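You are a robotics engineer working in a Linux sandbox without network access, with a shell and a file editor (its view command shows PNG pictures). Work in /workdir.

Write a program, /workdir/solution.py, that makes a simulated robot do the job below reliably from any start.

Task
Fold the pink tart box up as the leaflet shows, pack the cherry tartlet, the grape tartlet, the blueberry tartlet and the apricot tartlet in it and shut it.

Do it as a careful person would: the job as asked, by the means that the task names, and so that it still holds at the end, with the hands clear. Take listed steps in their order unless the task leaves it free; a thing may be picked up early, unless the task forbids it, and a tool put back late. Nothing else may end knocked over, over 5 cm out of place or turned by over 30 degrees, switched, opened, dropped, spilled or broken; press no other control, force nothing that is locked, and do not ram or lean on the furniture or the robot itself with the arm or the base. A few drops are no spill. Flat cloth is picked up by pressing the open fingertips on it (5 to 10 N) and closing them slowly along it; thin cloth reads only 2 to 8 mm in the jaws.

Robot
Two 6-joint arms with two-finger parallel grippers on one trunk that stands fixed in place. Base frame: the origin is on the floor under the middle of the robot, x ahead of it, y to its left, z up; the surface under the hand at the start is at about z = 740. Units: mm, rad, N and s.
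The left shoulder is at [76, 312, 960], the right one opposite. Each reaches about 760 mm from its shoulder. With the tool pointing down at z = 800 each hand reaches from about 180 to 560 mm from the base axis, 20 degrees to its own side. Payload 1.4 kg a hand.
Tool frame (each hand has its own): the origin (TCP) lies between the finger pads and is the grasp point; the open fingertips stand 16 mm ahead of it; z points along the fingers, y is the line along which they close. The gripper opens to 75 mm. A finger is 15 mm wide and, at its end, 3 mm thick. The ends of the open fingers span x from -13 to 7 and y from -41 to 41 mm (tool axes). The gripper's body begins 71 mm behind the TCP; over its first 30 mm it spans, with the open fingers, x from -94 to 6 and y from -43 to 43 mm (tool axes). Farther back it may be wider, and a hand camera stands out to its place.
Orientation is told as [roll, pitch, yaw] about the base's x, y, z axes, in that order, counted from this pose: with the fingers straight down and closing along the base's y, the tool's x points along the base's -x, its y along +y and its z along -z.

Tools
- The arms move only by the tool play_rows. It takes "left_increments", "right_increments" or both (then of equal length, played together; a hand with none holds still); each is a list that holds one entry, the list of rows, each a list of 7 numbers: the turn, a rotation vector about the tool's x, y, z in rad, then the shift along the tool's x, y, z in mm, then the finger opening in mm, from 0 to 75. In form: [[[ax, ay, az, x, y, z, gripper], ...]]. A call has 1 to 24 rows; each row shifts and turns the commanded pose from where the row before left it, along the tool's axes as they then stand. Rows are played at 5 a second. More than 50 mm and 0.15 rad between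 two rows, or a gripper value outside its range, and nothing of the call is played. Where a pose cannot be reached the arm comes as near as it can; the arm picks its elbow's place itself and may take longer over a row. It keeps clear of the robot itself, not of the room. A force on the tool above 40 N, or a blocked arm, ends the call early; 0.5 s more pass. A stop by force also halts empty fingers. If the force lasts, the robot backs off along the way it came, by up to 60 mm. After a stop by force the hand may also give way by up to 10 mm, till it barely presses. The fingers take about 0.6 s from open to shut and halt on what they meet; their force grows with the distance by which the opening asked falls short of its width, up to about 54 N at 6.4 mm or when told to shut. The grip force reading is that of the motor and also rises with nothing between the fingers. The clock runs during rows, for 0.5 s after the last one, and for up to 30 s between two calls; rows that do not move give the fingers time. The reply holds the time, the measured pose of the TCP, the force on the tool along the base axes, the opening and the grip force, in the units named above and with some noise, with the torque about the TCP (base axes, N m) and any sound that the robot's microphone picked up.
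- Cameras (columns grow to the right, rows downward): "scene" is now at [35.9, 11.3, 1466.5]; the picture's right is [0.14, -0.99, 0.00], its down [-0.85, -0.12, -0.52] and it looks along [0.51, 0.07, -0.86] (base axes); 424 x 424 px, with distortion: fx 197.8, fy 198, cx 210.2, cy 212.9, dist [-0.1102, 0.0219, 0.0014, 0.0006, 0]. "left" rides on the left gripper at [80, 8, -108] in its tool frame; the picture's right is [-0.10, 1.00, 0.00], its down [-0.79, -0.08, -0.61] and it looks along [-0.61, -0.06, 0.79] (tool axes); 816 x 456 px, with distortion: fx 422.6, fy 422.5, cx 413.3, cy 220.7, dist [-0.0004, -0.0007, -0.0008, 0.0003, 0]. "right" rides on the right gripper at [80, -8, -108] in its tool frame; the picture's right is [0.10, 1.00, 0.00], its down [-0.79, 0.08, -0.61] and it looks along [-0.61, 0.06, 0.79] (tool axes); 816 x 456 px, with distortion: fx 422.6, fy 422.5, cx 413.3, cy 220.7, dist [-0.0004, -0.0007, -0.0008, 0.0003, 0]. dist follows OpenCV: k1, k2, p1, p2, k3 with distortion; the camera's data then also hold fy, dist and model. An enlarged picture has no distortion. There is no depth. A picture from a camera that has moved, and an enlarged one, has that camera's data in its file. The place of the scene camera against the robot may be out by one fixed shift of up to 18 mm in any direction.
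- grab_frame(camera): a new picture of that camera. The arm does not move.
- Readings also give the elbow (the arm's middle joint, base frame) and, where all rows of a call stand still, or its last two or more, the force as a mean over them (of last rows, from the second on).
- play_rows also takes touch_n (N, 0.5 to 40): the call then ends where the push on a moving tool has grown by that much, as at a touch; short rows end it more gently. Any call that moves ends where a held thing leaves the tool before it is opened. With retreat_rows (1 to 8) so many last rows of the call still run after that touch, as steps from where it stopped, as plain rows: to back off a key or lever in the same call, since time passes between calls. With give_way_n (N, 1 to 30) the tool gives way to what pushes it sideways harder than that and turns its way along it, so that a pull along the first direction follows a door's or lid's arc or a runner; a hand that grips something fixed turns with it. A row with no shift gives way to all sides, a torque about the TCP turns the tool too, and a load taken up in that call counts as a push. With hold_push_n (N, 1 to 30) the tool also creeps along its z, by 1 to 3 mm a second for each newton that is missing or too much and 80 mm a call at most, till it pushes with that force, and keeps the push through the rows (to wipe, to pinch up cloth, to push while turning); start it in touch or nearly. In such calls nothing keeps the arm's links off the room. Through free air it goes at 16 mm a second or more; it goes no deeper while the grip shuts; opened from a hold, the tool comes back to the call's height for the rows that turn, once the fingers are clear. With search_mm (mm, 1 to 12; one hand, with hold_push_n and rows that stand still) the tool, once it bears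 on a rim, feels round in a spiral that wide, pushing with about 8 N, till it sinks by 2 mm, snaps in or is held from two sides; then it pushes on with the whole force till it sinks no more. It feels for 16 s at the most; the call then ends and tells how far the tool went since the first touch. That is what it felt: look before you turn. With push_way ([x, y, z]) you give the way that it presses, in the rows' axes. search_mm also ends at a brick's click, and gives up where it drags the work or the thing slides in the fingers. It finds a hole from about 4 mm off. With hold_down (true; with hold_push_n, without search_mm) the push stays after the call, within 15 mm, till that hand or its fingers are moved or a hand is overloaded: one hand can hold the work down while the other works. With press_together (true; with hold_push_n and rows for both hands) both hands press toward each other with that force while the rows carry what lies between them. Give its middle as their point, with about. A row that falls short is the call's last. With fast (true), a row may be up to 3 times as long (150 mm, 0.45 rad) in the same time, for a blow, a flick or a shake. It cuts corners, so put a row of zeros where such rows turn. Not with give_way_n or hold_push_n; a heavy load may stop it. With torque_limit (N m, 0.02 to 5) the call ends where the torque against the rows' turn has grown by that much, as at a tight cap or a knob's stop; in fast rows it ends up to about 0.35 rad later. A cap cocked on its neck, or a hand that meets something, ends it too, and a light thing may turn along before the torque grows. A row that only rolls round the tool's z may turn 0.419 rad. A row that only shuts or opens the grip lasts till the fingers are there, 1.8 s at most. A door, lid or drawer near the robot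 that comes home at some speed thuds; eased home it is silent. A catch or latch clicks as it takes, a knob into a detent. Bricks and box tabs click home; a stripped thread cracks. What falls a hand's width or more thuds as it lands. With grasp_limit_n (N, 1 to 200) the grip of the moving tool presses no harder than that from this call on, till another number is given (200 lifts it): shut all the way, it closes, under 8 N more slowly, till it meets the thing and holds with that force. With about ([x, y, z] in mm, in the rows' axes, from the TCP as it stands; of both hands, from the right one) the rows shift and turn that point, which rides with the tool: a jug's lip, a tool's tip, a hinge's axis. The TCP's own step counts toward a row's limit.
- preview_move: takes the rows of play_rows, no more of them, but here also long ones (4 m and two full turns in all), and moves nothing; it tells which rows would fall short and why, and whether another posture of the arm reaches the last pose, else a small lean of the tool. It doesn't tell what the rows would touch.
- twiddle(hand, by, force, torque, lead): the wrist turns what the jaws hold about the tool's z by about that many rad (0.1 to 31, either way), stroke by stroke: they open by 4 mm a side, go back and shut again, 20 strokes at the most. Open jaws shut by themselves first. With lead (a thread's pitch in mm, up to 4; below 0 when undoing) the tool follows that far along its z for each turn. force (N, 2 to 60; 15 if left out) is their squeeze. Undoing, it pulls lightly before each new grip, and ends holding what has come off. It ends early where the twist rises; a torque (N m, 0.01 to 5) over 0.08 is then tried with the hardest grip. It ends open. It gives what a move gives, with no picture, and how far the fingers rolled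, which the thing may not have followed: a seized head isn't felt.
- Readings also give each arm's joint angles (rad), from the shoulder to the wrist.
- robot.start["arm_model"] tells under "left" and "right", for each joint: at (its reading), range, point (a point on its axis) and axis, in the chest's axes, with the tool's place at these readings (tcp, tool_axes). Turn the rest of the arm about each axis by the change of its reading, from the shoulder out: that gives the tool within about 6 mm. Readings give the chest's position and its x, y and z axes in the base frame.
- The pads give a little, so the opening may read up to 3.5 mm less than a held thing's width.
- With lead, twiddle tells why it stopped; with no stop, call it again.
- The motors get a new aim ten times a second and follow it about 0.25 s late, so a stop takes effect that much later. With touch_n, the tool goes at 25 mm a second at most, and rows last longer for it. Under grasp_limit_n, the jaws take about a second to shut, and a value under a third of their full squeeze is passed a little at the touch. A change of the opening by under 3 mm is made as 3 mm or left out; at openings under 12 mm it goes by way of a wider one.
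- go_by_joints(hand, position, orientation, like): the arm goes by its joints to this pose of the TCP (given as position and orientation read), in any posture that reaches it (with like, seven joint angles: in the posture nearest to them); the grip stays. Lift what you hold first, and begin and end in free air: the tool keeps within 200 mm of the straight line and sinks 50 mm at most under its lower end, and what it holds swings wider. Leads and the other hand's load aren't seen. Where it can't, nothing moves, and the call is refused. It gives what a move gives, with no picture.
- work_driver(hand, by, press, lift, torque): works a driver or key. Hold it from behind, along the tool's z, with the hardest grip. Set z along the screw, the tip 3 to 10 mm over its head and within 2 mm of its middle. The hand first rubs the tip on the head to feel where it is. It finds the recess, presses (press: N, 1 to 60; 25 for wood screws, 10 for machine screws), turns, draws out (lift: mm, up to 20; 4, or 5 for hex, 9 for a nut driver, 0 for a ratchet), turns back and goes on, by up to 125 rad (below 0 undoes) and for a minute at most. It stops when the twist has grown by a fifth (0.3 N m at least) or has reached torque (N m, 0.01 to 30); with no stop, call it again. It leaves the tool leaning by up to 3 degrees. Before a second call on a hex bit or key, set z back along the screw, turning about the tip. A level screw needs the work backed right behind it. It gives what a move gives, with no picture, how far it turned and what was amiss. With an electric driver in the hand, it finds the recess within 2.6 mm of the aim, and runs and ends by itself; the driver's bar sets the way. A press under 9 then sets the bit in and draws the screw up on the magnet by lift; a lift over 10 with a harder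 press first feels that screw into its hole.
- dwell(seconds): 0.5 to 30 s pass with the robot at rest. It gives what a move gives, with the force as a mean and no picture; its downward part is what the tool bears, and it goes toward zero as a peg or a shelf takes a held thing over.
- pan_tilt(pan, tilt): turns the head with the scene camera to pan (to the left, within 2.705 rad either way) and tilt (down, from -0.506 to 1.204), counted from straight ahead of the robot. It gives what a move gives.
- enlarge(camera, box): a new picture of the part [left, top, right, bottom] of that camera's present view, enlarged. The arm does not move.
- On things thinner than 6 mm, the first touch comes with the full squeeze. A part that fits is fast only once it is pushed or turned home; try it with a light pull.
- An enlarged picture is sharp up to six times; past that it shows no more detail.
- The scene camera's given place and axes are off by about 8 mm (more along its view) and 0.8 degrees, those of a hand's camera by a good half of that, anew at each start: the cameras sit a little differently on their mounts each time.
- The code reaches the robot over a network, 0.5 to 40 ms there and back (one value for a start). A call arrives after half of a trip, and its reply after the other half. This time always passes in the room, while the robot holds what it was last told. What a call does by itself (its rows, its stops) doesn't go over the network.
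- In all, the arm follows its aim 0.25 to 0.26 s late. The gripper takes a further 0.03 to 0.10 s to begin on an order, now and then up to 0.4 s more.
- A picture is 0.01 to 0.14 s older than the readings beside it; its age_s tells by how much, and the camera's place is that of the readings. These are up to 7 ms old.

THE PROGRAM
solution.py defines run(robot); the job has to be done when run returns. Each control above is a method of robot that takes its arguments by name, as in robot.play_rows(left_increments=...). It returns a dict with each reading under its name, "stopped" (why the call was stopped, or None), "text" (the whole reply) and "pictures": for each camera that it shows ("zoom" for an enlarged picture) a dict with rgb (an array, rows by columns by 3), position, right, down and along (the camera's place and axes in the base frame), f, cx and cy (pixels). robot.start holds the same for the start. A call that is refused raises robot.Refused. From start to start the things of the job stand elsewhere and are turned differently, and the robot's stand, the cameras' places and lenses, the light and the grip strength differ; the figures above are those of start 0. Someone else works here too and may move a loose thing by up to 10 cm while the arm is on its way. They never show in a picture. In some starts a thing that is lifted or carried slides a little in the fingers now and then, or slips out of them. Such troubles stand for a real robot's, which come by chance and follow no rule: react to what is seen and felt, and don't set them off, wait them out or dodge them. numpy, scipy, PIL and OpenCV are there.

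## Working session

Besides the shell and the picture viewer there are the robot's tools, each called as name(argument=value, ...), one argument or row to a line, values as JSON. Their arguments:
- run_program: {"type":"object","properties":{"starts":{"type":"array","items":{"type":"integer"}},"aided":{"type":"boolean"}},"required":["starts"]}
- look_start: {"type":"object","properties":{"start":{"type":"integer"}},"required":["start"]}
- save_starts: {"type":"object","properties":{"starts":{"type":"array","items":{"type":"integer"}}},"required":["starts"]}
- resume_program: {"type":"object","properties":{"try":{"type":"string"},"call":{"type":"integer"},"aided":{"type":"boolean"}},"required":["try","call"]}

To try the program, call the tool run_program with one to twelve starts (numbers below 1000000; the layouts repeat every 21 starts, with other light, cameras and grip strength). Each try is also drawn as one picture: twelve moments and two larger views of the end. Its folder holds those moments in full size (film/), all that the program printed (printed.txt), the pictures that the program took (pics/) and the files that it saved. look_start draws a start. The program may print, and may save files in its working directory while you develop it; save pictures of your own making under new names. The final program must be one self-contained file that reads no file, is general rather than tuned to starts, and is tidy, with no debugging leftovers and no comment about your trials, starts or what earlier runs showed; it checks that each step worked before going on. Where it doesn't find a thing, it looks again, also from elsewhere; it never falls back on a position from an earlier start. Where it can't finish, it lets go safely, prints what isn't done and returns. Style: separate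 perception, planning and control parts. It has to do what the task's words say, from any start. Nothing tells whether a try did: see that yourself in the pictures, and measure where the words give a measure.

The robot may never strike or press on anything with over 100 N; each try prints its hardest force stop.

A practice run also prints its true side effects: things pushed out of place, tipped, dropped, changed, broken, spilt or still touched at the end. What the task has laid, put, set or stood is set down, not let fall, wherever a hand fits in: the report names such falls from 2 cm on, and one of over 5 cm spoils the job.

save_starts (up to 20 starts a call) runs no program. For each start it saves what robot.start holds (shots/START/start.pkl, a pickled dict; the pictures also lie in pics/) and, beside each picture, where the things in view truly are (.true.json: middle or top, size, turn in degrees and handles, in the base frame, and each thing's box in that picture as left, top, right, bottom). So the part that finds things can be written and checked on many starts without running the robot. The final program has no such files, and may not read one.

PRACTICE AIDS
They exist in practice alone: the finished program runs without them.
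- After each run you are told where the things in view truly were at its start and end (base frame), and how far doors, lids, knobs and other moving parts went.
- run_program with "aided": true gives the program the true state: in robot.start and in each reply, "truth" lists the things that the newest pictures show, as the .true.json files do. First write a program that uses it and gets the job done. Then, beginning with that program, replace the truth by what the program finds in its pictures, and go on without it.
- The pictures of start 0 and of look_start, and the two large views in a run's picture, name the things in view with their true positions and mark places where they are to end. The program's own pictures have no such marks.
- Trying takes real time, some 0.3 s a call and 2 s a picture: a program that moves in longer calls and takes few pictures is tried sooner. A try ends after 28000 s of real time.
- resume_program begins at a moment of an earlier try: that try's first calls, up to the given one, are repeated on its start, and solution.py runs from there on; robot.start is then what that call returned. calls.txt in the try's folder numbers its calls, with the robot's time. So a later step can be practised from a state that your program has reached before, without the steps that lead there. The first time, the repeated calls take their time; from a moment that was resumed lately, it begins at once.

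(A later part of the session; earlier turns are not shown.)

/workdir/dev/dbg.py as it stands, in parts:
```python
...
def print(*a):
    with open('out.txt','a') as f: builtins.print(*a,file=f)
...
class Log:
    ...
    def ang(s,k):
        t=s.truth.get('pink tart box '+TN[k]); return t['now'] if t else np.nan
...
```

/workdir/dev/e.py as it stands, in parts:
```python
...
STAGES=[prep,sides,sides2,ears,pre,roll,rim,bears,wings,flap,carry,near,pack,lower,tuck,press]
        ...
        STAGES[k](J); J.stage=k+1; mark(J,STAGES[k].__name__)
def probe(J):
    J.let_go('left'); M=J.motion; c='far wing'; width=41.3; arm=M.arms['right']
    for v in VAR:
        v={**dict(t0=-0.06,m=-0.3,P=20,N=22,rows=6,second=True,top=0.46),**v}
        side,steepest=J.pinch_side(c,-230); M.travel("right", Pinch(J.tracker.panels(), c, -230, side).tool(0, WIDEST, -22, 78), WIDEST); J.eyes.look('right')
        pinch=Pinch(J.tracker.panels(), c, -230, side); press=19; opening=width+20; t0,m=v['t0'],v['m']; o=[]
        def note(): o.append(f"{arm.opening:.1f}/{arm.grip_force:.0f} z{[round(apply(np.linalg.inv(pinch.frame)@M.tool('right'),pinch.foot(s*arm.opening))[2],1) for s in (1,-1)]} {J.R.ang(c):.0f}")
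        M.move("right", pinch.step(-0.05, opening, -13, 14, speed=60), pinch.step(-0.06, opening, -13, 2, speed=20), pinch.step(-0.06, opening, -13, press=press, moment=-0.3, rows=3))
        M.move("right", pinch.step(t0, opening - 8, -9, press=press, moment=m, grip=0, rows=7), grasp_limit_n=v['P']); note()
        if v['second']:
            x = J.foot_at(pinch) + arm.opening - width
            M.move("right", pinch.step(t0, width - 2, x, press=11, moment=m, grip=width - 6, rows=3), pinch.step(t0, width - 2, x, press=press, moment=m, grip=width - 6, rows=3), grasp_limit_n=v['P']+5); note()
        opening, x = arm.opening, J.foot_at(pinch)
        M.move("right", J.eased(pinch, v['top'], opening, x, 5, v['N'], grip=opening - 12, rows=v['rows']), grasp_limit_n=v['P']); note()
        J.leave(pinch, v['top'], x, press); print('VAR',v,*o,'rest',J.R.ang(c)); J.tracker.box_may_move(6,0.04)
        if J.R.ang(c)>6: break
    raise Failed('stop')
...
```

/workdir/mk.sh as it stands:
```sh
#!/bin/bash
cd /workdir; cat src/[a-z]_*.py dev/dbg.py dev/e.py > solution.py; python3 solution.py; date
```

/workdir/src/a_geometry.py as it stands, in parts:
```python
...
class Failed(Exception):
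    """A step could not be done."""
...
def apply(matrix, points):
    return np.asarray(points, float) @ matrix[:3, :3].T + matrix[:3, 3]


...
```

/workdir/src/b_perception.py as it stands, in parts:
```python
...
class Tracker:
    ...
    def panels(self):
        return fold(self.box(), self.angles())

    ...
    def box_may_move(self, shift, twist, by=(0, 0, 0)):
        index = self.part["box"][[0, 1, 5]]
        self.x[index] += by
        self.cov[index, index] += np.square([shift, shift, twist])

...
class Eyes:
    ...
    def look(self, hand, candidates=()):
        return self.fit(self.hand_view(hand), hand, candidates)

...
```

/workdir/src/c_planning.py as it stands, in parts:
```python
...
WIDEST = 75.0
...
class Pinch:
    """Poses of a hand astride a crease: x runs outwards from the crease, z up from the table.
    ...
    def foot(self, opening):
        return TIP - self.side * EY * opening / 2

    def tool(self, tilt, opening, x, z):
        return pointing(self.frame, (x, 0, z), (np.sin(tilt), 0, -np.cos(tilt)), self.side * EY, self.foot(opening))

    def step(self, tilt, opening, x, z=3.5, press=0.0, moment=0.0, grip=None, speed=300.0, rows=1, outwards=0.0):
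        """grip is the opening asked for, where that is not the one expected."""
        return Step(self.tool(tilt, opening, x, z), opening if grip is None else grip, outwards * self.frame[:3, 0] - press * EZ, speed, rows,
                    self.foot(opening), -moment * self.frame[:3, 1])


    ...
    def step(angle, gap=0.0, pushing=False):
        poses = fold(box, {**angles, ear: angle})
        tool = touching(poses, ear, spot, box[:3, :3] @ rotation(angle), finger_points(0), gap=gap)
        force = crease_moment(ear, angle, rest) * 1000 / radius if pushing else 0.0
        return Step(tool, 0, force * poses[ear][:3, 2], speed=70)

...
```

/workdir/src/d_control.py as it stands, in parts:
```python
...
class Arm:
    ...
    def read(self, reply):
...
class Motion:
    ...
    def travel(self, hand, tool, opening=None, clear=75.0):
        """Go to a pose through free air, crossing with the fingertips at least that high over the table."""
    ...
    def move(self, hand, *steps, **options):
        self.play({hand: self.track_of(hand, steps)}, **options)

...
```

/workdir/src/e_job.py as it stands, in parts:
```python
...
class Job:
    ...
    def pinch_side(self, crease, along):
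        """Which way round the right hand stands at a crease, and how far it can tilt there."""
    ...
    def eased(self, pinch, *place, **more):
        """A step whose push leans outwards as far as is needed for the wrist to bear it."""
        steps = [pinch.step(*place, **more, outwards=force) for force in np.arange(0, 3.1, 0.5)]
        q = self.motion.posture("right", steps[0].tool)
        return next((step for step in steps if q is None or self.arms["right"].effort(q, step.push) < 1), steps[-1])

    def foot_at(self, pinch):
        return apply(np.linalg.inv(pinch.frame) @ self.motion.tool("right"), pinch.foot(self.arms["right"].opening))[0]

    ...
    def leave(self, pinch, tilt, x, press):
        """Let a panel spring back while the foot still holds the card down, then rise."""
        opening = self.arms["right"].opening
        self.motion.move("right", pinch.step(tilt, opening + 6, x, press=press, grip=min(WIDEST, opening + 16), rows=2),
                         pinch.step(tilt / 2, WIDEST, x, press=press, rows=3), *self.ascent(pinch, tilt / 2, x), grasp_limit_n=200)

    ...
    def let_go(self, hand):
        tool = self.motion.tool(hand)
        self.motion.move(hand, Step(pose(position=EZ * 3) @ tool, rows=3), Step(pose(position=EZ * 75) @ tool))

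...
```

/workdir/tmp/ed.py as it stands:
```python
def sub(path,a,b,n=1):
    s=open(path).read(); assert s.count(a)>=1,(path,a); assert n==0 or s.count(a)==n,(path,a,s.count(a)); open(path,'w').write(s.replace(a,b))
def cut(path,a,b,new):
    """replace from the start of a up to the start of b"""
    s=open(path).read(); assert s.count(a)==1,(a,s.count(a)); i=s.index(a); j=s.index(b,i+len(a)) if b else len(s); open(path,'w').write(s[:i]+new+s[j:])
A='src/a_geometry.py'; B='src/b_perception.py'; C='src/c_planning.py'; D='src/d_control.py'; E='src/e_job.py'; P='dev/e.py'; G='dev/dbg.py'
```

```bash
cd /workdir && cat src/d_control.py
```

```text
# ======================================================================================
# Control
# ======================================================================================

STIFFNESS = vec(80, 80, 80, 10, 10, 10)
BACKLASH = vec(0.0033, 0.0012, 0.0005, 0.0015, 0.0024, 0.0022)
SLUGGISH = vec(0, 0, 0, 0.5, 0.5, 0.5)
MOST_LAG, MOST_LAG_TURN = 88.0, 0.28
ROW_TIME = 0.2
RESERVE = vec(0.08, 0.08, 0.4, 0.08, 0.08, 0.08)


class Arm:
    """What is known of one arm: its readings, its commanded posture and its joints' friction."""

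    def __init__(self, start, hand):
        self.hand, self.chain = hand, Chain(start, hand)
        self.ahead = vec(0.005, 0.019, 0.008, 0.012, 0.0145, 0.012)
        self.astern = -vec(0.005, 0.025, 0.018, 0.014, 0.0145, 0.012)
        self.command = self.chain.zero.copy()
        self.lead, self.push, self.trim = np.zeros((3, 6))
        self.read(start)
        self.goal, self.grip = self.q.copy(), min(75.0, self.opening)

    def read(self, reply):
        rotation = Rotation.from_euler("xyz", reply[f"{self.hand}_orientation"]).as_matrix() @ POINTING_DOWN
        rough = vec(*reply[f"{self.hand}_joint angles"])[Chain.USED]
        self.motors = self.chain.solve(pose(rotation, reply[f"{self.hand}_position"]), rough)[0]
        self.strain = self.command - self.motors
        self.q = self.motors - BACKLASH * self.leaning(self.strain)
        self.opening, self.grip_force = reply[f"{self.hand}_opening"], reply[f"{self.hand}_grip_force"]
        self.force = vec(*reply[f"{self.hand}_contact_force"])

    def leaning(self, strain):
        return np.clip((2 * strain - self.ahead - self.astern) / (0.7 * (self.ahead - self.astern)), -1, 1)

    def strain_for(self, q, push, trim=0.0):
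        """By how much the joints must be strained to push, kept below what the robot takes for a blocked arm."""
        return (self.chain.torques(q, push[:3], TIP, push[3:]) / STIFFNESS + trim) / max(self.effort(q, push, trim), 1)

    def effort(self, q, push, trim=0.0):
        """How far the tool would lag behind its command in a push, as a share of the most that it may."""
        strain = self.chain.torques(q, push[:3], TIP, push[3:]) / STIFFNESS + trim
        lag = np.linalg.inv(self.chain.forward(q)) @ self.chain.forward(q + strain)
        return max(np.linalg.norm(lag[:3, 3]) / MOST_LAG, np.linalg.norm(turn_of(lag[:3, :3])) / MOST_LAG_TURN)

    def command_for(self, goal, push, following):
        """The posture to command so that the arm, trailing by its friction, comes to the goal and pushes."""
        self.lead = np.clip(self.lead + 6 * (goal - self.goal), self.astern, self.ahead)
        self.goal, self.push = goal, push
        goal = goal + SLUGGISH * (following - goal)
        return goal + self.lead + BACKLASH * self.leaning(self.lead) + self.strain_for(goal, push, self.trim)

    def halt(self, command):
        """Take note that a call was cut short at this commanded posture."""
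        self.command, self.goal = command.copy(), self.q.copy()
        self.lead, self.push, self.trim = np.zeros((3, 6))

    def correct(self, before):
        """After a short move from a posture: take as load what the joints' strain has beyond friction and the push.

        Returns the force of that load.
        """
        spare = self.strain - self.strain_for(self.goal, self.push)
        moved = self.q - before
        lead = np.clip(spare - self.trim, self.astern, self.ahead)
        lead += 0.7 * (np.where(moved > 0, self.ahead, self.astern) - lead) * (np.abs(moved) > 0.002)
        self.trim = spare - lead
        self.lead, self.goal = np.clip(lead + 4 * (self.goal - self.q), self.astern, self.ahead), self.q.copy()
        levers = np.array([self.chain.torques(self.q, axis) for axis in np.eye(3)]).T
        return np.linalg.lstsq(levers / np.sqrt(STIFFNESS)[:, None], self.trim * np.sqrt(STIFFNESS), rcond=None)[0]

    def learn_friction(self, moved):
        """After a move in free air, in which each joint last went by moved."""
        for bound, going in ((self.ahead, moved > 0.008), (self.astern, moved < -0.008)):
            going &= np.abs(self.strain - bound) < 0.015
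            bound[going] += 0.2 * (self.strain - bound)[going]
        self.ahead, self.astern = np.maximum(self.ahead, 0.002), np.minimum(self.astern, -0.002)

    def rows_to(self, command, opening, pieces):
        """Rows for play_rows that take the commanded pose to that of the given posture."""
        before, after, rows = self.chain.forward(self.command), self.chain.forward(command), []
        rotation = turn_of(before[:3, :3].T @ after[:3, :3]) / pieces
        shift = (after[:3, 3] - before[:3, 3]) / pieces
        for k in range(pieces):
            rows.append([*rotation.tolist(), *(shift @ before[:3, :3] @ turn(k * rotation)).tolist(), float(np.clip(opening, 0, WIDEST))])
        self.command, self.grip = command, opening
        return rows

    def pieces_to(self, command):
        step = np.linalg.inv(self.chain.forward(self.command)) @ self.chain.forward(command)
        return int(max(np.linalg.norm(step[:3, 3]) / 48, np.linalg.norm(turn_of(step[:3, :3])) / 0.145)) + 1


class Motion:
    """Moves both arms through true poses."""

    def __init__(self, robot):
        self.robot, self.clicks = robot, 0
        self.arms = {hand: Arm(robot.start, hand) for hand in HANDS}
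        self.tracker = Tracker({hand: arm.chain for hand, arm in self.arms.items()})

    def call(self, control, **arguments):
        reply = getattr(self.robot, control)(**arguments)
        for arm in self.arms.values():
            arm.read(reply)
        self.clicks += str(reply.get("heard")).count("click")
        return reply

    def tool(self, hand):
        """Where the tool truly is."""
        return self.tracker.links(hand, self.arms[hand].q)[0]

    def aim(self, hand):
        """Where the tool was last sent."""
        return self.tracker.links(hand, self.arms[hand].goal)[0]

    def posture(self, hand, tool, near=None):
        """Joint angles for a true pose, or None where the arm cannot get there."""
        chain = self.arms[hand].chain
        q, miss = self.tracker.solve(hand, tool, chain.guess(tool) if near is None else near)
        if near is None:
            q, miss = self.tracker.solve(hand, tool, (q + np.pi) % (2 * np.pi) - np.pi)
        return q if miss < 1 and chain.margin(q) > 0.04 else None

    def jump(self, hand, q):
        """Go to a posture by the robot's own planner, which also makes the commanded pose known."""
        arm = self.arms[hand]
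        goal = arm.chain.forward(q)
        arm.command = q.copy()
        self.call("go_by_joints", hand=hand, position=goal[:3, 3].tolist(), like=np.insert(q, 2, 0).tolist(),
                  orientation=Rotation.from_matrix(goal[:3, :3] @ POINTING_DOWN).as_euler("xyz").tolist())
        arm.goal, arm.lead, arm.push, arm.trim = arm.q.copy(), arm.strain.copy(), np.zeros(6), np.zeros(6)

    def end_of(self, hand, track):
        arm = self.arms[hand]
        return track[-1] if track else (arm.goal, arm.push, arm.grip)

    def track_of(self, hand, steps, after=()):
        """Posture, push and opening for each row of straight moves through the steps."""
        track = list(after)
        q, push, opening = self.end_of(hand, track)
        tool = self.tracker.links(hand, q)[0]
        for step in steps:
            lead = pose(position=step.point)
            way = max(np.linalg.norm(apply(step.tool, step.point) - apply(tool, step.point)),
                      180 * np.linalg.norm(turn_of(tool[:3, :3].T @ step.tool[:3, :3])))
            count = max(step.rows, int(np.ceil(way / (step.speed * ROW_TIME) - 0.2)))
            opening = opening if step.opening is None else step.opening
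            for share in np.arange(1, count + 1) / count:
                q = self.posture(hand, blend(tool @ lead, step.tool @ lead, share) @ np.linalg.inv(lead), q)
                if q is None:
                    raise Failed(f"the {hand} arm cannot reach {np.round(step.tool[:3, 3])}")
                track.append((q, push + share * (step.push - push), opening))
            tool, push = step.tool, step.push
        return track

    def swing_of(self, hand, q, opening=None, after=()):
        """The track of a move by the joints, easing off at its end."""
        chain, (first, _, grip) = self.arms[hand].chain, self.end_of(hand, after)
        way = np.linalg.norm(chain.forward(q)[:3, 3] - chain.forward(first)[:3, 3])
        count = int(max(way / 32, np.abs(q - first).max() / 0.11)) + 2
        shares = 1 - (1 - np.arange(1, count + 1) / count) ** 1.3
        return [*after, *((first + share * (q - first), np.zeros(6), grip if opening is None else opening) for share in shares)]

    def rise_of(self, hand, q, heights):
        """Postures that have the fingertips that far above where they are at q; the hand turns where a joint runs out."""
        chain, tool, postures = self.arms[hand].chain, self.tracker.links(hand, q)[0], []
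        for tip in apply(tool, TIP) + np.outer(heights, EZ):
            for _ in range(6):
                q = np.clip(self.tracker.solve(hand, pose(tool[:3, :3], tip - tool[:3, :3] @ TIP), q)[0], chain.low + RESERVE, chain.high - 0.08)
                tool = self.tracker.links(hand, q)[0]
            postures.append(q)
        return postures

    def get_clear(self, hand, opening):
        """From wherever a move has ended: ease off, open, and rise."""
        arm, heights = self.arms[hand], (2, 4, 6, 12, 25, 40, 60, 80)
        postures = self.rise_of(hand, arm.q, heights)
        with contextlib.suppress(Failed):
            self.play({hand: [(q, arm.push * max(0.0, 1 - height / 6), opening) for q, height in zip(postures, heights)]}, grasp_limit_n=200)
        self.jump(hand, postures[-1])

    def travel(self, hand, tool, opening=None, clear=75.0):
        """Go to a pose through free air, crossing with the fingertips at least that high over the table."""
        def rise(q):
            place = self.tracker.links(hand, q)[0]
            lacking = TABLE + clear - min(apply(place, TIP + s * EY * WIDEST / 2)[2] for s in (1, -1))
            return self.rise_of(hand, q, np.linspace(0, lacking, int(lacking / 18) + 2)[1:]) if lacking > 4 else []

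        arm, goal = self.arms[hand], self.posture(hand, tool)
        if goal is None:
            raise Failed(f"the {hand} arm cannot reach {np.round(tool[:3, 3])}")
        descent = [goal, *rise(goal)][::-1]
        track = self.swing_of(hand, descent[0], opening, [(q, np.zeros(6), arm.grip) for q in rise(arm.goal)])
        self.play({hand: track + [(q, *track[-1][1:]) for q in descent[1:]]}, free=True)

    def play(self, tracks, free=False, trimmed=(), again=3, **options):
        """Play the hands' tracks together.  free tells that they touch nothing; trimmed hands go on making up for their load.

        The robot stops when card slides out from between the jaws: then the rest is played, that many times.
        """
        length = max(len(track) for track in tracks.values())
        rows = {hand: [] for hand in tracks}
        moved = {hand: np.zeros(6) for hand in tracks}
        commands, places = [], []
        for k in range(length):
            due = {}
            for hand, track in tracks.items():
                arm = self.arms[hand]
                q, push, opening = track[min(k, len(track) - 1)]
                if k < len(track):
                    moved[hand] = q - arm.goal
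                if hand not in trimmed:
                    arm.trim = arm.trim * (1 - 1 / max(min(length, 3) - k, 1))
                due[hand] = np.clip(arm.command_for(q, push, track[min(k + 1, len(track) - 1)][0]), arm.chain.low + 0.02, arm.chain.high - 0.02), opening
            pieces = max(self.arms[hand].pieces_to(due[hand][0]) for hand in due)
            for hand in due:
                rows[hand] += self.arms[hand].rows_to(*due[hand], pieces)
            commands += [{hand: due[hand][0] for hand in due}] * pieces
            places += [k] * pieces
        for first in range(0, len(commands), 24):
            reply = self.call("play_rows", **{f"{hand}_increments": [rows[hand][first:first + 24]] for hand in rows}, **options)
            why = reply["stopped"] or next((reply[key] for key in reply if "as far as the arm can" in key), None)
            if why:
                number = re.search(r"row (\d+)", why)
                row = min(first + (int(number.group(1)) if number else 24), len(commands)) - 1
                for hand in rows:
                    self.arms[hand].halt(self.arms[hand].motors if reply["stopped"] else commands[row][hand])
                for hand in set(HANDS) - set(rows) if reply["stopped"] else ():
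                    self.press_again(hand)
                if "left the tool" not in why or not again:
                    raise Failed(f"a move was cut short ({why})")
                rest = {hand: track[min(places[row], len(track) - 1):] for hand, track in tracks.items()}
                return self.play(rest, again=again - 1, **options)
        if free:
            for hand in tracks:
                self.arms[hand].learn_friction(moved[hand])

    def press_again(self, hand):
        """A stop takes the push from an idle arm too: give it back."""
        arm = self.arms[hand]
        track = [(arm.goal, share * arm.push, arm.grip) for share in (0.5, 1, 1)]
        arm.halt(arm.motors)
        if track[-1][1].any():
            self.play({hand: track})

    def move(self, hand, *steps, **options):
        self.play({hand: self.track_of(hand, steps)}, **options)

    def squeeze(self, hand, opening, force=200, rows=3):
        """Work the jaws alone."""
        self.arms[hand].grip = opening
        if self.call("play_rows", **{f"{hand}_increments": [[[0.0] * 6 + [opening]] * rows]}, grasp_limit_n=force)["stopped"]:
            for either in HANDS:
                self.press_again(either)

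    def follow(self, hand, steps, most, within=np.inf, **options):
        """Go through the steps one by one, making up after each for what resists.

        Returns the steps that were reached, to within that distance, with no more than that much extra force.
        """
        arm = self.arms[hand]
        for count, step in enumerate(steps):
            for _ in range(5):
                before = arm.q
                self.move(hand, step, trimmed=[hand], **options)
                if np.linalg.norm(arm.correct(before)) > most:
                    return steps[:count]
                if np.linalg.norm(apply(self.tool(hand), step.point) - apply(step.tool, step.point)) < within:
                    break
        return steps

    def follow_both(self, pairs, most, within):
        """Like follow, through pairs of steps for the left and the right hand.  Returns whether all were reached."""
        for pair in pairs:
            for _ in range(4):
                before = {hand: self.arms[hand].q for hand in HANDS}
                self.play({hand: self.track_of(hand, [step]) for hand, step in zip(HANDS, pair)}, trimmed=HANDS)
                if max(np.linalg.norm(self.arms[hand].correct(before[hand])) for hand in HANDS) > most:
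                    return False
                if all(np.linalg.norm(apply(self.tool(hand), TIP) - apply(step.tool, TIP)) < within for hand, step in zip(HANDS, pair)):
                    break
        return True

    def retrace(self, hand, steps, **options):
        """Go back through steps, pushing no more."""
        self.move(hand, *(Step(step.tool, step.opening, speed=120) for step in steps[::-1]), **options)

    def settle(self, hand, tool, within=1.2, tries=4):
        """In free air: bring the fingertips to within that distance of where the pose has them."""
        arm = self.arms[hand]
        for attempt in range(tries + 1):
            miss = np.linalg.norm(apply(tool, TIP) - apply(self.tool(hand), TIP))
            goal = self.posture(hand, tool, arm.q)
            if miss < within or attempt == tries or goal is None:
                return miss
            error = goal - arm.q
            lever = np.abs(arm.chain.torques(arm.q, unit(apply(tool, TIP) - apply(self.tool(hand), TIP)))) * 1000
            going = np.abs(error) * np.maximum(lever, 100) > 0.4
            slack = np.where(error > 0, np.maximum(arm.ahead, arm.strain), np.minimum(arm.astern, arm.strain))
            arm.lead = np.where(going, slack, arm.strain)
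            command = np.where(going, goal + slack + BACKLASH * np.sign(error), arm.command)
            arm.goal = goal
            self.call("play_rows", **{f"{hand}_increments": [arm.rows_to(command, arm.grip, arm.pieces_to(command))]})
```

```bash
cd /workdir && sed -i 's/^VAR=.*/VAR=[dict(t0=-0.11,m=-0.6),dict(N=14),dict(t0=-0.1,m=-0.5,P=14,N=16,rows=8),dict(P=30,N=14)]/' dev/e.py && ./mk.sh && tail -12 runs/070_start13/out.txt | cut -c1-260
```

```text
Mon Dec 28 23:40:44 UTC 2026
  look#436 r 0.86 50 err(8,5,0) 
#438 probe r[88 -230 6][119 -230 5] e[9 -0 4] F[-0 0 18] g31/26 | (405,-200,2)y-3 FW=13 
#439 probe r[87 -230 5][122 -229 3] e[7 0 2] F[-3 1 19] g35/0 | (405,-199,2)y-4 FW=0 
#441 leave r[98 -231 76][173 -231 80] e[8 -1 8] F[-8 1 1] g75/0 | FW=5 
VAR {'t0': -0.06, 'm': -0.3, 'P': 30, 'N': 22, 'rows': 6, 'second': True, 'top': 0.46} 30.8/26 z[np.float64(6.2), np.float64(5.3)] 13 35.0/0 z[np.float64(4.6), np.float64(3.2)] 0 22.7/0 z[np.float64(4.8), np.float64(14.8)] 0 rest 4.9
  look#443 r 0.83 48 err(9,6,1) 
#445 probe r[81 -230 5][121 -231 3] e[7 -0 2] F[0 -0 14] g40/7 | (408,-200,2)y-3 FW=9 
#447 probe r[82 -230 5][115 -230 21] e[-2 0 0] F[3 0 10] g37/18 | FW=38 
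#448 leave r[96 -230 76][170 -230 79] e[8 -0 7] F[-8 1 1] g75/0 | FW=13 
VAR {'t0': -0.06, 'm': -0.3, 'P': 20, 'N': 14, 'rows': 6, 'second': True, 'top': 0.46} 39.8/7 z[np.float64(4.7), np.float64(3.2)] 9 37.0/10 z[np.float64(4.7), np.float64(2.8)] 9 36.7/18 z[np.float64(5.2), np.float64(21.3)] 38 rest 13.1
FAILED stop ['exp:2127', 'probe:2144']
END 448 649.3 (408,-200,2)y-3 NS=90 FS=89 NBE=87 FBE=86 front=89 rim=91 inner=88 FW=13 
```

resume_program(
  try="runs/067_start13",
  call=417,
  aided=true,
)

```text
start 13: the program ran to its end; ended at 649 s after 31 calls; force stops 0; side effects: none; picture: runs/071_start13/film.png
truly, at the start (base frame, mm): pink tart box middle [510.0, -142.0, 742.0], turned 180.0 degrees; cherry tartlet middle [547.0, 182.0, 762.0], turned 100.0 degrees; grape tartlet middle [532.0, 267.0, 762.0], turned 123.0 degrees; blueberry tartlet middle [448.0, 164.0, 762.0], turned 146.0 degrees; apricot tartlet middle [433.0, 249.0, 762.0], turned 169.0 degrees; pink tart box right front ear middle [404.0, -29.0, 741.0], turned to 0.0 degrees (shut 90.0, open 0.0); pink tart box right side middle [404.0, -141.0, 742.0], turned to -0.0 degrees (shut 90.0, open 0.0); pink tart box front wall middle [510.0, -30.0, 741.0], turned to 0.0 degrees (shut 90.0, open 0.0); pink tart box wall top middle [510.0, -2.0, 741.0], turned to -0.0 degrees (shut 90.0, open 0.0); pink tart box right back ear middle [404.0, -252.0, 742.0], turned to -0.0 degrees (shut 90.0, open 0.0); pink tart box inner wall middle [510.0, 25.0, 741.0], turned to -0.0 degrees (shut 90.0, open 0.0); pink tart box back wall middle [510.0, -253.0, 742.0], turned to -0.0 degrees (shut 90.0, open 0.0); pastry board middle [490.0, 216.0, 746.0], turned 100.0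 degrees; pink tart box left front ear middle [616.0, -29.0, 741.0], turned to 0.0 degrees (shut 90.0, open 0.0); pink tart box right lid wing middle [414.0, -362.0, 741.0], turned to 0.0 degrees (shut 90.0, open 0.0); pink tart box left side middle [616.0, -142.0, 742.0], turned to -0.0 degrees (shut 90.0, open 0.0)
truly, at the end (base frame, mm): pink tart box middle [406.0, -201.0, 742.0], turned 177.0 degrees; pink tart box inside top [406.0, -203.0, 743.0], turned 177.0 degrees; grape tartlet middle [532.0, 267.0, 762.0], turned 123.0 degrees; pink tart box wall top middle [411.0, -118.0, 790.0], turned to 90.9 degrees (shut 90.0, open 0.0); pink tart box inner wall middle [411.0, -122.0, 766.0], turned to 88.2 degrees (shut 90.0, open 0.0); pink tart box right side middle [325.0, -197.0, 766.0], turned to 90.0 degrees (shut 90.0, open 0.0); pink tart box front wall middle [411.0, -115.0, 766.0], turned to 89.4 degrees (shut 90.0, open 0.0); pink tart box left lid wing middle [490.0, -427.0, 742.0], turned to 0.0 degrees (shut 90.0, open 0.0); pink tart box left side middle [488.0, -206.0, 766.0], turned to 89.4 degrees (shut 90.0, open 0.0); pink tart box right back ear middle [348.0, -283.0, 766.0], turned to 87.3 degrees (shut 90.0, open 0.0); pink tart box left back ear middle [456.0, -290.0, 766.0], turned to 85.6 degrees (shut 90.0, open 0.0); pink tart box back wall middle [400.0, -312.0, 742.0], turned to -0.0 degrees (shut 90.0, open 0.0); pink tart box lid middle [394.0, -418.0, 741.0], turned to 0.0 degrees (shut 90.0, open 0.0); pink tart box lid flap middle [389.0, -520.0, 742.0], turned to 0.1 degrees (shut 90.0, open 0.0); pink tart box right lid wing middle [298.0, -416.0, 742.0], turned to 0.1 degrees (shut 90.0, open 0.0); box leaflet middle [782.0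, -228.0, 873.0], turned -93.0 degrees
truly, parts that move: pink tart box right front ear turns from 90 (shut) to 0 (open) degrees: 0 at the start, 0 to 0 on the way, 0 at the end; pink tart box right side turns from 90 (shut) to 0 (open) degrees: -0 at the start, -0 to 90 on the way, 90 at the end; pink tart box front wall turns from 90 (shut) to 0 (open) degrees: 0 at the start, 0 to 89.4 on the way, 89.4 at the end; pink tart box wall top turns from 90 (shut) to 0 (open) degrees: -0 at the start, -0 to 90.9 on the way, 90.9 at the end; pink tart box right back ear turns from 90 (shut) to 0 (open) degrees: -0 at the start, -0 to 87.5 on the way, 87.3 at the end; pink tart box inner wall turns from 90 (shut) to 0 (open) degrees: -0 at the start, -0 to 88.2 on the way, 88.2 at the end; pink tart box back wall turns from 90 (shut) to 0 (open) degrees: -0 at the start, -0.1 to -0 on the way, -0 at the end; pink tart box left front ear turns from 90 (shut) to 0 (open) degrees: 0 at the start, 0 to 89.6 on the way, 89.6 at the end
```

```bash
cd /workdir && cat runs/071_start13/out.txt | sed 's/np.float64//g' | cut -c1-260
```

```text
resumed /workdir/runs/067_start13/cp417.pkl
#418 let_go l[-6 2 72] e[2 -3 -5] F[0 -0 -2] g0/44 | (398,-199,2)y-4 NS=90 FS=89 FFE=90 NBE=88 FBE=86 front=89 rim=91 inner=88 
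  look#420 r 0.83 53 err(9,7,1) 
VAR {'t0': -0.11, 'm': -0.6, 'P': 20, 'N': 22, 'rows': 6, 'second': True, 'top': 0.46} 37.5/7 z[(4.8), (2.1)] 0 34.4/0 z[(5.4), (2.0)] 0 22.1/0 z[(4.5), (14.3)] 0 rest 0.0
  look#428 r 0.88 53 err(9,2,1) 
VAR {'t0': -0.06, 'm': -0.3, 'P': 20, 'N': 14, 'rows': 6, 'second': True, 'top': 0.46} 49.6/16 z[(5.2), (2.6)] 0 36.7/10 z[(5.1), (2.9)] 1 26.6/0 z[(6.0), (17.7)] 0 rest 0.1
  look#436 r 0.91 53 err(8,6,0) 
VAR {'t0': -0.1, 'm': -0.5, 'P': 14, 'N': 16, 'rows': 8, 'second': True, 'top': 0.46} 39.5/10 z[(4.9), (2.1)] 0 35.0/0 z[(5.1), (2.1)] 0 23.8/0 z[(4.8), (15.3)] 0 rest 0.0
  look#443 r 0.78 51 err(8,7,1) 
VAR {'t0': -0.06, 'm': -0.3, 'P': 30, 'N': 14, 'rows': 6, 'second': True, 'top': 0.46} 21.3/7 z[(4.7), (4.2)] -0 35.3/0 z[(5.0), (5.0)] -0 21.6/0 z[(5.1), (14.4)] -0 rest 0.0
FAILED stop ['exp:2127', 'probe:2144']
END 448 649.5 (406,-201,2)y-3 NS=90 FS=89 NBE=87 FBE=86 front=89 rim=91 inner=88 
```

```bash
cd /workdir && python3 - <<'E'
exec(open('tmp/ed.py').read())
s=open(P).read(); s=s[:s.index('def probe(J):')]
s+='''def snap(J,tag):
    r=J.R.r.enlarge(camera='right',box=[250,215,550,385]); cv2.imwrite(f'z{J.R.n:04d}_{tag}.png',r['pictures']['zoom']['rgb'][...,::-1])
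def probe(J):
    J.let_go('left'); M=J.motion; c='far wing'; width=41.3; arm=M.arms['right']
    for v in VAR:
        v={**dict(t0=-0.06,m=-0.3,P=10,N=20,rows=6,top=0.46,f=9),**v}
        side,steepest=J.pinch_side(c,-230); M.travel("right", Pinch(J.tracker.panels(), c, -230, side).tool(0, WIDEST, -22, 78), WIDEST); J.eyes.look('right')
        pinch=Pinch(J.tracker.panels(), c, -230, side); press=v['N']; f=v['f']; opening=width+f+9; t0,m=v['t0'],v['m']; o=[]
        def note(): o.append(f"{arm.opening:.1f}/{arm.grip_force:.0f} x{J.foot_at(pinch):.1f} z{[float(round(apply(np.linalg.inv(pinch.frame)@M.tool('right'),pinch.foot(s*arm.opening))[2],1)) for s in (1,-1)]} {J.R.ang(c):.0f} |"); snap(J,len(o))
        M.move("right", pinch.step(-0.05, opening, -f-2, 14, speed=60), pinch.step(t0, opening, -f-2, 2, speed=20), pinch.step(t0, opening, -f-2, press=press, moment=m, rows=3)); note()
        M.move("right", pinch.step(t0, width+f-2, -f, press=press, moment=m, grip=0, rows=9), grasp_limit_n=v['P']); note()
        opening, x = arm.opening, J.foot_at(pinch)
        for t in (0.04,0.14,0.26,v['top']):
            M.move("right", J.eased(pinch, t, opening, x, 3.5, v['N'], grip=0, rows=3), grasp_limit_n=v['P']); note()
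        J.leave(pinch, v['top'], x, press); print('VAR',v,*o,'rest',J.R.ang(c)); J.tracker.box_may_move(6,0.04)
        if J.R.ang(c)>6: break
    raise Failed('stop')
STAGES[8]=probe
VAR=[dict(),dict(f=20)]
'''
open(P,'w').write(s)
E
./mk.sh
```

```text
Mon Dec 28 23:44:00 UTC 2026
```

resume_program(
  try="runs/067_start13",
  call=417,
  aided=true,
)

```text
start 13: the program ran to its end; ended at 623 s after 32 calls; force stops 0; side effects: none; picture: runs/072_start13/film.png
truly, at the start (base frame, mm): pink tart box middle [510.0, -142.0, 742.0], turned 180.0 degrees; cherry tartlet middle [547.0, 182.0, 762.0], turned 100.0 degrees; grape tartlet middle [532.0, 267.0, 762.0], turned 123.0 degrees; blueberry tartlet middle [448.0, 164.0, 762.0], turned 146.0 degrees; apricot tartlet middle [433.0, 249.0, 762.0], turned 169.0 degrees; pink tart box right front ear middle [404.0, -29.0, 741.0], turned to 0.0 degrees (shut 90.0, open 0.0); pink tart box right side middle [404.0, -141.0, 742.0], turned to -0.0 degrees (shut 90.0, open 0.0); pink tart box front wall middle [510.0, -30.0, 741.0], turned to 0.0 degrees (shut 90.0, open 0.0); pink tart box wall top middle [510.0, -2.0, 741.0], turned to -0.0 degrees (shut 90.0, open 0.0); pink tart box right back ear middle [404.0, -252.0, 742.0], turned to -0.0 degrees (shut 90.0, open 0.0); pink tart box inner wall middle [510.0, 25.0, 741.0], turned to -0.0 degrees (shut 90.0, open 0.0); pink tart box back wall middle [510.0, -253.0, 742.0], turned to -0.0 degrees (shut 90.0, open 0.0); pastry board middle [490.0, 216.0, 746.0], turned 100.0 degrees; pink tart box left front ear middle [616.0, -29.0, 741.0], turned to 0.0 degrees (shut 90.0, open 0.0); pink tart box right lid wing middle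 [414.0, -362.0, 741.0], turned to 0.0 degrees (shut 90.0, open 0.0); pink tart box left side middle [616.0, -142.0, 742.0], turned to -0.0 degrees (shut 90.0, open 0.0)
truly, at the end (base frame, mm): pink tart box middle [405.0, -201.0, 742.0], turned 178.0 degrees; pink tart box inside top [405.0, -203.0, 743.0], turned 178.0 degrees; grape tartlet middle [532.0, 267.0, 762.0], turned 123.0 degrees; pink tart box wall top middle [408.0, -118.0, 790.0], turned to 90.9 degrees (shut 90.0, open 0.0); pink tart box left lid wing middle [491.0, -426.0, 742.0], turned to 0.2 degrees (shut 90.0, open 0.0); pink tart box inner wall middle [408.0, -122.0, 766.0], turned to 88.2 degrees (shut 90.0, open 0.0); pink tart box right side middle [323.0, -198.0, 766.0], turned to 90.0 degrees (shut 90.0, open 0.0); pink tart box front wall middle [409.0, -115.0, 766.0], turned to 89.4 degrees (shut 90.0, open 0.0); pink tart box left side middle [487.0, -205.0, 766.0], turned to 89.4 degrees (shut 90.0, open 0.0); pink tart box right back ear middle [347.0, -283.0, 766.0], turned to 87.3 degrees (shut 90.0, open 0.0); pink tart box left back ear middle [455.0, -289.0, 766.0], turned to 85.6 degrees (shut 90.0, open 0.0); pink tart box lid middle [396.0, -418.0, 741.0], turned to 0.0 degrees (shut 90.0, open 0.0); pink tart box back wall middle [400.0, -313.0, 742.0], turned to -0.0 degrees (shut 90.0, open 0.0); pink tart box lid flap middle [391.0, -520.0, 742.0], turned to 0.1 degrees (shut 90.0, open 0.0); pink tart box right lid wing middle [300.0, -418.0, 742.0], turned to 0.1 degrees (shut 90.0, open 0.0); box leaflet middle [782.0, -228.0, 873.0], turned -93.0 degrees
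truly, parts that move: pink tart box right front ear turns from 90 (shut) to 0 (open) degrees: 0 at the start, 0 to 0 on the way, 0 at the end; pink tart box right side turns from 90 (shut) to 0 (open) degrees: -0 at the start, -0 to 90 on the way, 90 at the end; pink tart box front wall turns from 90 (shut) to 0 (open) degrees: 0 at the start, 0 to 89.4 on the way, 89.4 at the end; pink tart box wall top turns from 90 (shut) to 0 (open) degrees: -0 at the start, -0 to 90.9 on the way, 90.9 at the end; pink tart box right back ear turns from 90 (shut) to 0 (open) degrees: -0 at the start, -0 to 87.5 on the way, 87.3 at the end; pink tart box inner wall turns from 90 (shut) to 0 (open) degrees: -0 at the start, -0 to 88.2 on the way, 88.2 at the end; pink tart box back wall turns from 90 (shut) to 0 (open) degrees: -0 at the start, -0.1 to -0 on the way, -0 at the end; pink tart box left front ear turns from 90 (shut) to 0 (open) degrees: 0 at the start, 0 to 89.6 on the way, 89.6 at the end
```

```bash
cd /workdir && grep VAR runs/072_start13/out.txt | cut -c1-420; python3 dev/mont.py 072_start13 'z*.png' 3 0.62; ls runs/072_start13 | head -30 | tr '\n' ' '; cat dev/mont.py
```

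```text
VAR {'t0': -0.06, 'm': -0.3, 'P': 10, 'N': 20, 'rows': 6, 'top': 0.46, 'f': 9} 59.1/0 x-7.1 z[4.6, 1.9] 0 | 47.6/14 x-5.3 z[4.8, 2.8] 1 | 47.6/13 x-5.2 z[4.6, 6.8] 7 | 47.3/11 x-5.3 z[4.8, 11.7] 14 | 14.0/0 x-1.2 z[4.7, 7.9] 0 | 0.0/16 x-0.1 z[4.6, 4.6] 0 | rest 0.1
VAR {'t0': -0.06, 'm': -0.3, 'P': 10, 'N': 20, 'rows': 6, 'top': 0.46, 'f': 20} 69.2/0 x-19.0 z[4.8, 1.7] 0 | 57.7/11 x-15.6 z[4.6, 2.3] 0 | 57.4/10 x-15.3 z[4.8, 7.3] 7 | 28.6/1 x-12.5 z[4.8, 8.1] 0 | 10.6/0 x-10.5 z[4.9, 7.1] 0 | 0.0/20 x-8.7 z[4.6, 4.6] 0 | rest 0.2
[]
calls.txt film film.png log.pkl look0420.pkl look0430.pkl o0420_right.jpg o0430_right.jpg out.txt pics printed.txt solution.py z0421_1.png z0422_2.png z0423_3.png z0424_4.png z0425_5.png z0426_6.png z0431_1.png z0432_2.png z0433_3.png z0434_4.png z0435_5.png z0436_6.png import sys,glob,numpy as np
from PIL import Image, ImageDraw
def mont(fs,cols,out,scale=1.0,label=True):
    ims=[Image.open(f).convert('RGB') for f in fs]
    w=int(max(i.width for i in ims)*scale); h=int(max(i.height for i in ims)*scale)
    rows=(len(ims)+cols-1)//cols
    M=Image.new('RGB',(w*cols,h*rows))
    for k,(i,f) in enumerate(zip(ims,fs)):
        i=i.resize((int(i.width*scale),int(i.height*scale)),Image.LANCZOS)
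        if label: 
            d=ImageDraw.Draw(i); t=f.split('/')[-1][:-4]; d.rectangle([0,0,6*len(t)+4,12],fill='black'); d.text((2,0),t,fill='yellow')
        M.paste(i,((k%cols)*w,(k//cols)*h))
    M.save(out)
if __name__=='__main__':
    # mont.py run pattern cols [scale] [from] [to] [out]
    a=sys.argv
    run=sorted(glob.glob(f'/workdir/runs/{a[1]}*'))[0]
    fs=sorted(glob.glob(f'{run}/pics/*{a[2]}*.png'),key=lambda f:int(f.split('/')[-1].split('_')[0]))
    lo=int(a[5]) if len(a)>5 else 1; hi=int(a[6]) if len(a)>6 else 99999
    fs=[f for f in fs if lo<=int(f.split('/')[-1].split('_')[0])<=hi]
    print([f.split('/')[-1][:-4] for f in fs])
    mont(fs,int(a[3]),'/workdir/tmp/'+(a[7] if len(a)>7 else 'a')+'.png',float(a[4]) if len(a)>4 else 1)Traceback (most recent call last):
  File "/workdir/dev/mont.py", line 22, in <module>
    mont(fs,int(a[3]),'/workdir/tmp/'+(a[7] if len(a)>7 else 'a')+'.png',float(a[4]) if len(a)>4 else 1)
    ~~~~^^^^^^^^^^^^^^^^^^^^^^^^^^^^^^^^^^^^^^^^^^^^^^^^^^^^^^^^^^^^^^^^^^^^^^^^^^^^^^^^^^^^^^^^^^^^^^^^
  File "/workdir/dev/mont.py", line 5, in mont
    w=int(max(i.width for i in ims)*scale); h=int(max(i.height for i in ims)*scale)
          ~~~^^^^^^^^^^^^^^^^^^^^^^
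ValueError: max() iterable argument is empty
```

```bash
cd /workdir && python3 dev/mont.py 072_start13 zoom 3 0.6
```

```text
['471_zoom', '473_zoom', '475_zoom', '477_zoom', '479_zoom', '481_zoom', '488_zoom', '490_zoom', '492_zoom', '494_zoom', '496_zoom', '498_zoom']
```

View /workdir/tmp/a.png

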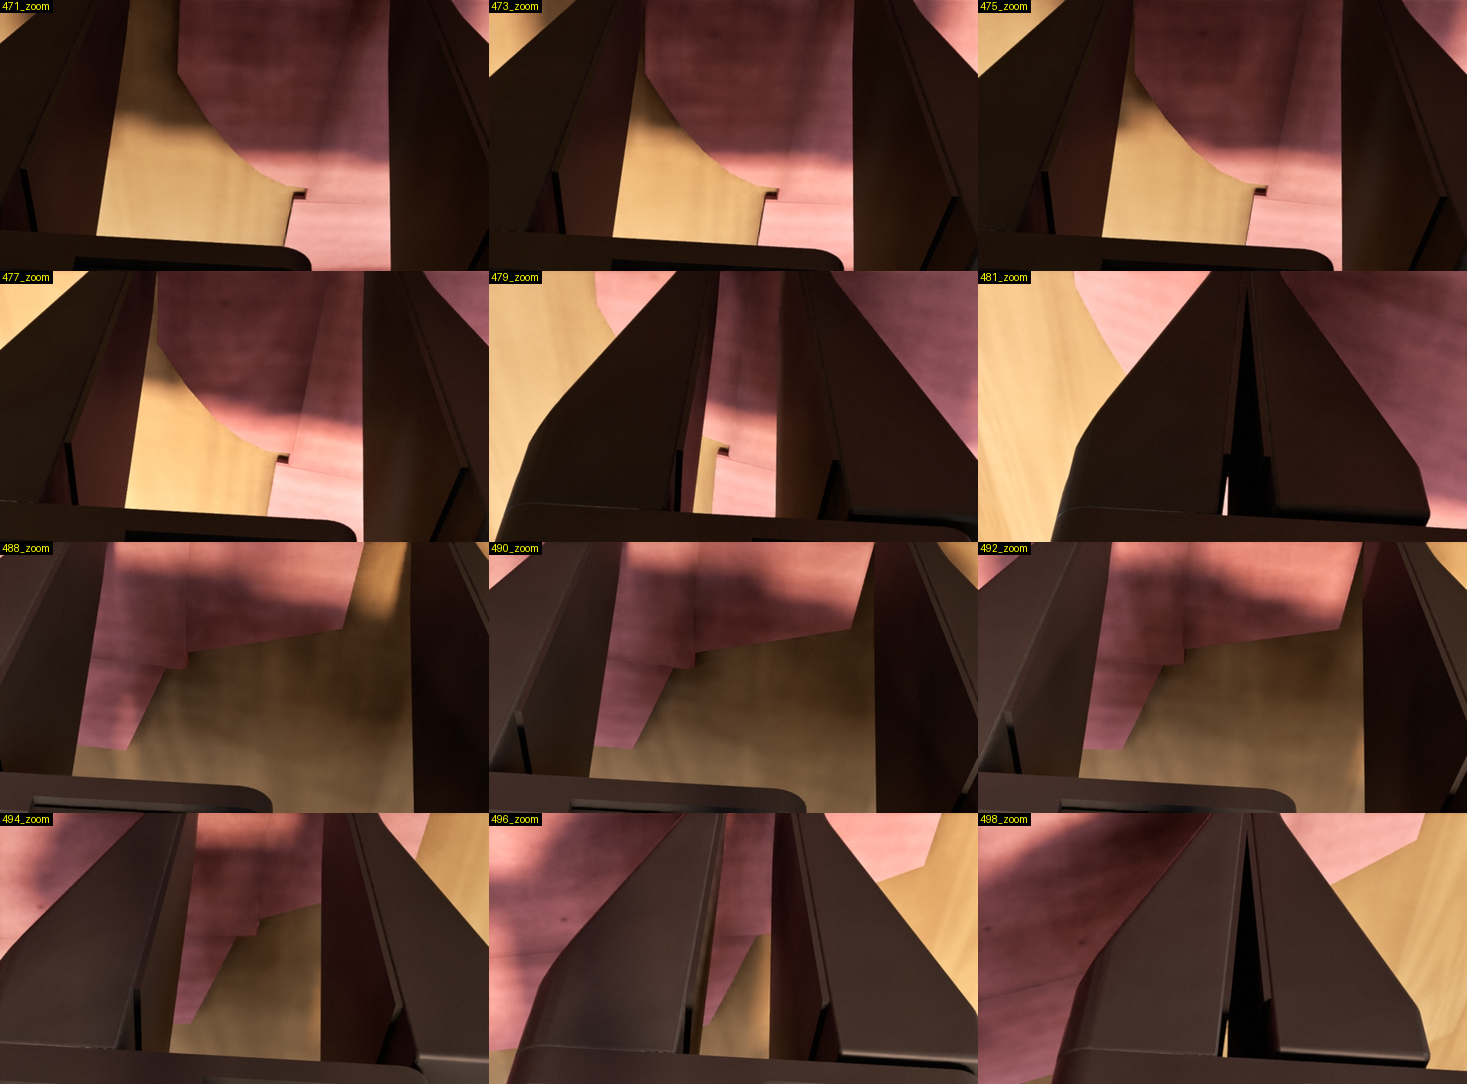

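```bash
cd /workdir && for r in runs/06[4-7]_start*; do echo -n "$r: "; awk '/^== CP/{printf "| "} / prise /{ if (match($0,/g[0-9]+\/[0-9]+/)) g=substr($0,RSTART,RLENGTH); if (match($0,/(NS|FS|NW|FW|flap)=[-0-9]+/)) printf "%s %s, ", g, substr($0,RSTART,RLENGTH); else printf "%s, ",g }' $r/out.txt | sed 's/\(| \)\+/| /g' | cut -c1-420; echo; done
```

```text
runs/064_start0: | g70/0, g49/14, g45/16 NS=42, g69/0, g53/16, g40/0 FS=9, | g75/0, g57/13, g46/8, | 

runs/064_start1: | g70/0, g44/12 NS=1, g42/19 NS=40, g69/0, g51/19, g38/0 FS=2, g70/0, g46/14 FS=3, g42/16 FS=45, | g74/0, g41/19, g41/19, | 

runs/064_start4: | g69/0, g49/16, g45/17 NS=40, g69/0, g47/14, g44/16 FS=42, | g74/0, g59/15, g49/3, | g62/0, g46/16, g37/7 NW=42, g62/0, g47/17, g35/0 FW=5, g62/0, g45/16, g34/0, g61/0, g39/16 FW=7, g37/17 FW=44, 

runs/064_start5: | g70/0, g47/10, g45/17 NS=38, g70/0, g48/16, g42/16 FS=43, | g74/0, g58/14, g48/13, | 

runs/064_start6: | g70/0, g50/15, g44/16 NS=42, g69/0, g47/13, g45/16 FS=43, | g75/0, g60/16, g49/9, | 

runs/064_start9: | g70/0, g49/12, g45/17 NS=40, g70/0, g50/14, g44/14 FS=43, | g74/0, g62/15, g50/4, | g62/0, g44/14, g37/13 NW=40, g62/0, g48/16, g35/0 FW=14, | g63/0, g51/15, g38/5 flap=45, | 

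runs/065_start0: | g69/0, g49/15, g45/16 NS=43, 

runs/065_start1: | g68/0, g44/19, g42/19 NS=42, g69/0, g47/12, g38/13 FS=46, | g60/0, g39/18 NW=2, g38/19 NW=45, g61/0, g40/10 FW=2, g37/18 FW=47, | g61/0, g48/16, g37/6 flap=45, | 

runs/065_start4: | g68/0, g49/16, g44/17 NS=41, g69/0, g46/15, g45/16 FS=45, | g60/0, g47/16, g37/4 NW=41, g61/0, g46/17, g33/0 FW=5, g61/0, g46/16, g34/0, g60/0, g47/17 FW=6, g34/0, g61/0, g45/16, g33/0 FW=7, 

runs/065_start6: | g69/0, g50/16, g46/16 NS=42, g69/0, g50/14, g37/0 FS=2, g69/0, g47/5, g45/16 FS=47, | g61/0, g46/16, g37/15 NW=46, g61/0, g46/16, g33/0 FW=5, g61/0, g47/16, g36/0 FW=11, | g61/0, g49/15, g39/6 flap=48, | 

runs/066_start13: | g69/0, g57/16, g44/8, g43/17 NS=37, g68/0, g49/14, g44/9, g34/0 FS=1, g68/0, g49/16, g45/16, g42/17 FS=47, | 

runs/066_start14: | g69/0, g48/16, g44/8, g44/16 NS=38, g69/0, g50/15, g44/7, g44/16 FS=45, | 

runs/066_start18: | g68/0, g46/16, g45/20 NS=44, g69/0, g45/12, g43/17 FS=45, | 

runs/066_start19: | g69/0, g48/16, g44/4, g43/16 NS=41, g69/0, g52/16, g45/12, g45/18 FS=46, | g60/0, g48/17, g37/10, g36/17 NW=40, g60/0, g47/16, g37/12, g37/18 FW=46, | g61/0, g49/16, g38/13, g36/16 flap=46, | 

runs/066_start2: | g69/0, g49/16, g44/4, g30/0, g69/0, g48/15, g44/7, g30/0, g69/0, g47/12, g45/16 NS=39, g69/0, g52/15, g44/7, g31/0, g68/0, g50/16, g45/16, g35/0, g69/0, g50/3, g46/15, g44/17 FS=51, | 

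runs/066_start4: | g68/0, g48/17, g44/7, g43/17 NS=40, g68/0, g47/14, g44/16 FS=45, | 

runs/066_start5: | g69/0, g49/15, g44/7, g44/16 NS=39, g68/0, g49/5, g44/8, g44/18 FS=45, | 

runs/066_start6: | g69/0, g50/16, g44/10, g30/0, g69/0, g48/16, g44/3, g41/16 NS=44, g69/0, g50/10, g45/8, g45/16 FS=45, | 

runs/067_start13: | g69/0, g57/17, g44/8, g44/16 NS=38, g68/0, g46/8, g35/0, g68/0, g48/8, g45/14, g34/0 FS=5, g68/0, g48/17, g44/8, g44/16 FS=38, | g61/1, g52/17, g37/10 NW=2, g36/16 NW=38, g60/0, g46/16, g37/7, g27/0, g61/0, g48/17, g38/16, g26/0, g60/0, g48/17, g37/10, g27/0, g60/0, g47/17, g37/17, g26/0, g61/0, g44/8 FW=1, g36/7, g24/0 FW=0, g61/0, g45/13, g37/11, g27/0, g60/0, g47/16, g37/8, g24/0, g61/0, g46/14 FW=1, g37/9, g27/

runs/067_start18: | g68/0, g47/14, g45/20 NS=41, g68/0, g49/19, g46/12, g44/21 FS=29, | g61/0, g42/12 NW=1, g37/9, g37/20 NW=42, g60/0, g39/14 FW=1, g38/18 FW=30, | g62/0, g62/0, g62/0, g62/0, g62/0, g62/0, g62/0, g62/0, g62/0, g62/0, g62/0, g62/0, 

runs/067_start2: | g69/0, g48/15, g44/8, g44/16 NS=38, g69/0, g50/3, g45/9, g44/17 FS=28, | 

runs/067_start4: | g68/0, g49/17, g44/8, g44/16 NS=40, g68/0, g49/16, g44/7, g44/16 FS=29, | g61/0, g49/16, g38/11, g37/16 NW=40, g60/0, g43/16, g36/5, g23/0, g61/0, g45/16, g37/9, g37/18 FW=31, | g62/0, g46/16, g36/8, g36/16 flap=4, g61/0, g46/15, g36/7, g36/17 flap=4, g61/0, g47/15, g36/7, g36/17 flap=4, g61/0, g46/16, g37/2, g36/17 flap=3, g61/0, g47/16, g36/5, g36/16 flap=3, g61/0, g47/16, g36/5, g36/16 flap=3, g62/0, g47/15, g36

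runs/067_start5: | g69/0, g49/16, g44/7, g44/16 NS=39, g68/0, g49/9, g44/9, g44/17 FS=31, | g61/0, g48/16, g38/10, g37/17 NW=38, g61/0, g44/17, g37/10, g26/0, g62/0, g44/9 FW=4, g38/11, g38/17 FW=35, | g61/0, g49/16, g38/10, g36/12 flap=45, | 

runs/067_start6: | g69/0, g49/16, g44/6, g43/16 NS=42, g69/0, g49/16, g45/7, g45/16 FS=29, | g60/0, g47/16, g36/5, g23/0, g61/0, g46/16, g37/6 NW=1, g36/16 NW=40, g61/0, g48/16, g37/8, g37/16 FW=29, 
```

```bash
cd /workdir && python3 - <<'E'
exec(open('tmp/ed.py').read())
sub(P,"box=[250,215,550,385]","box=[270,140,530,285]")
sub(P,"for t in (0.04,0.14,0.26,v['top']):","for t in (0.08,0.2,0.32):")
sub(P,"J.leave(pinch, v['top'], x, press)","J.leave(pinch, 0.32, x, press)")
sub(P,"VAR=[dict(),dict(f=20)]","VAR=[dict(N=29,P=19,f=10),dict(N=29,P=24,f=10)]")
E
./mk.sh
```

```text
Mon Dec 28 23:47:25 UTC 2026
```

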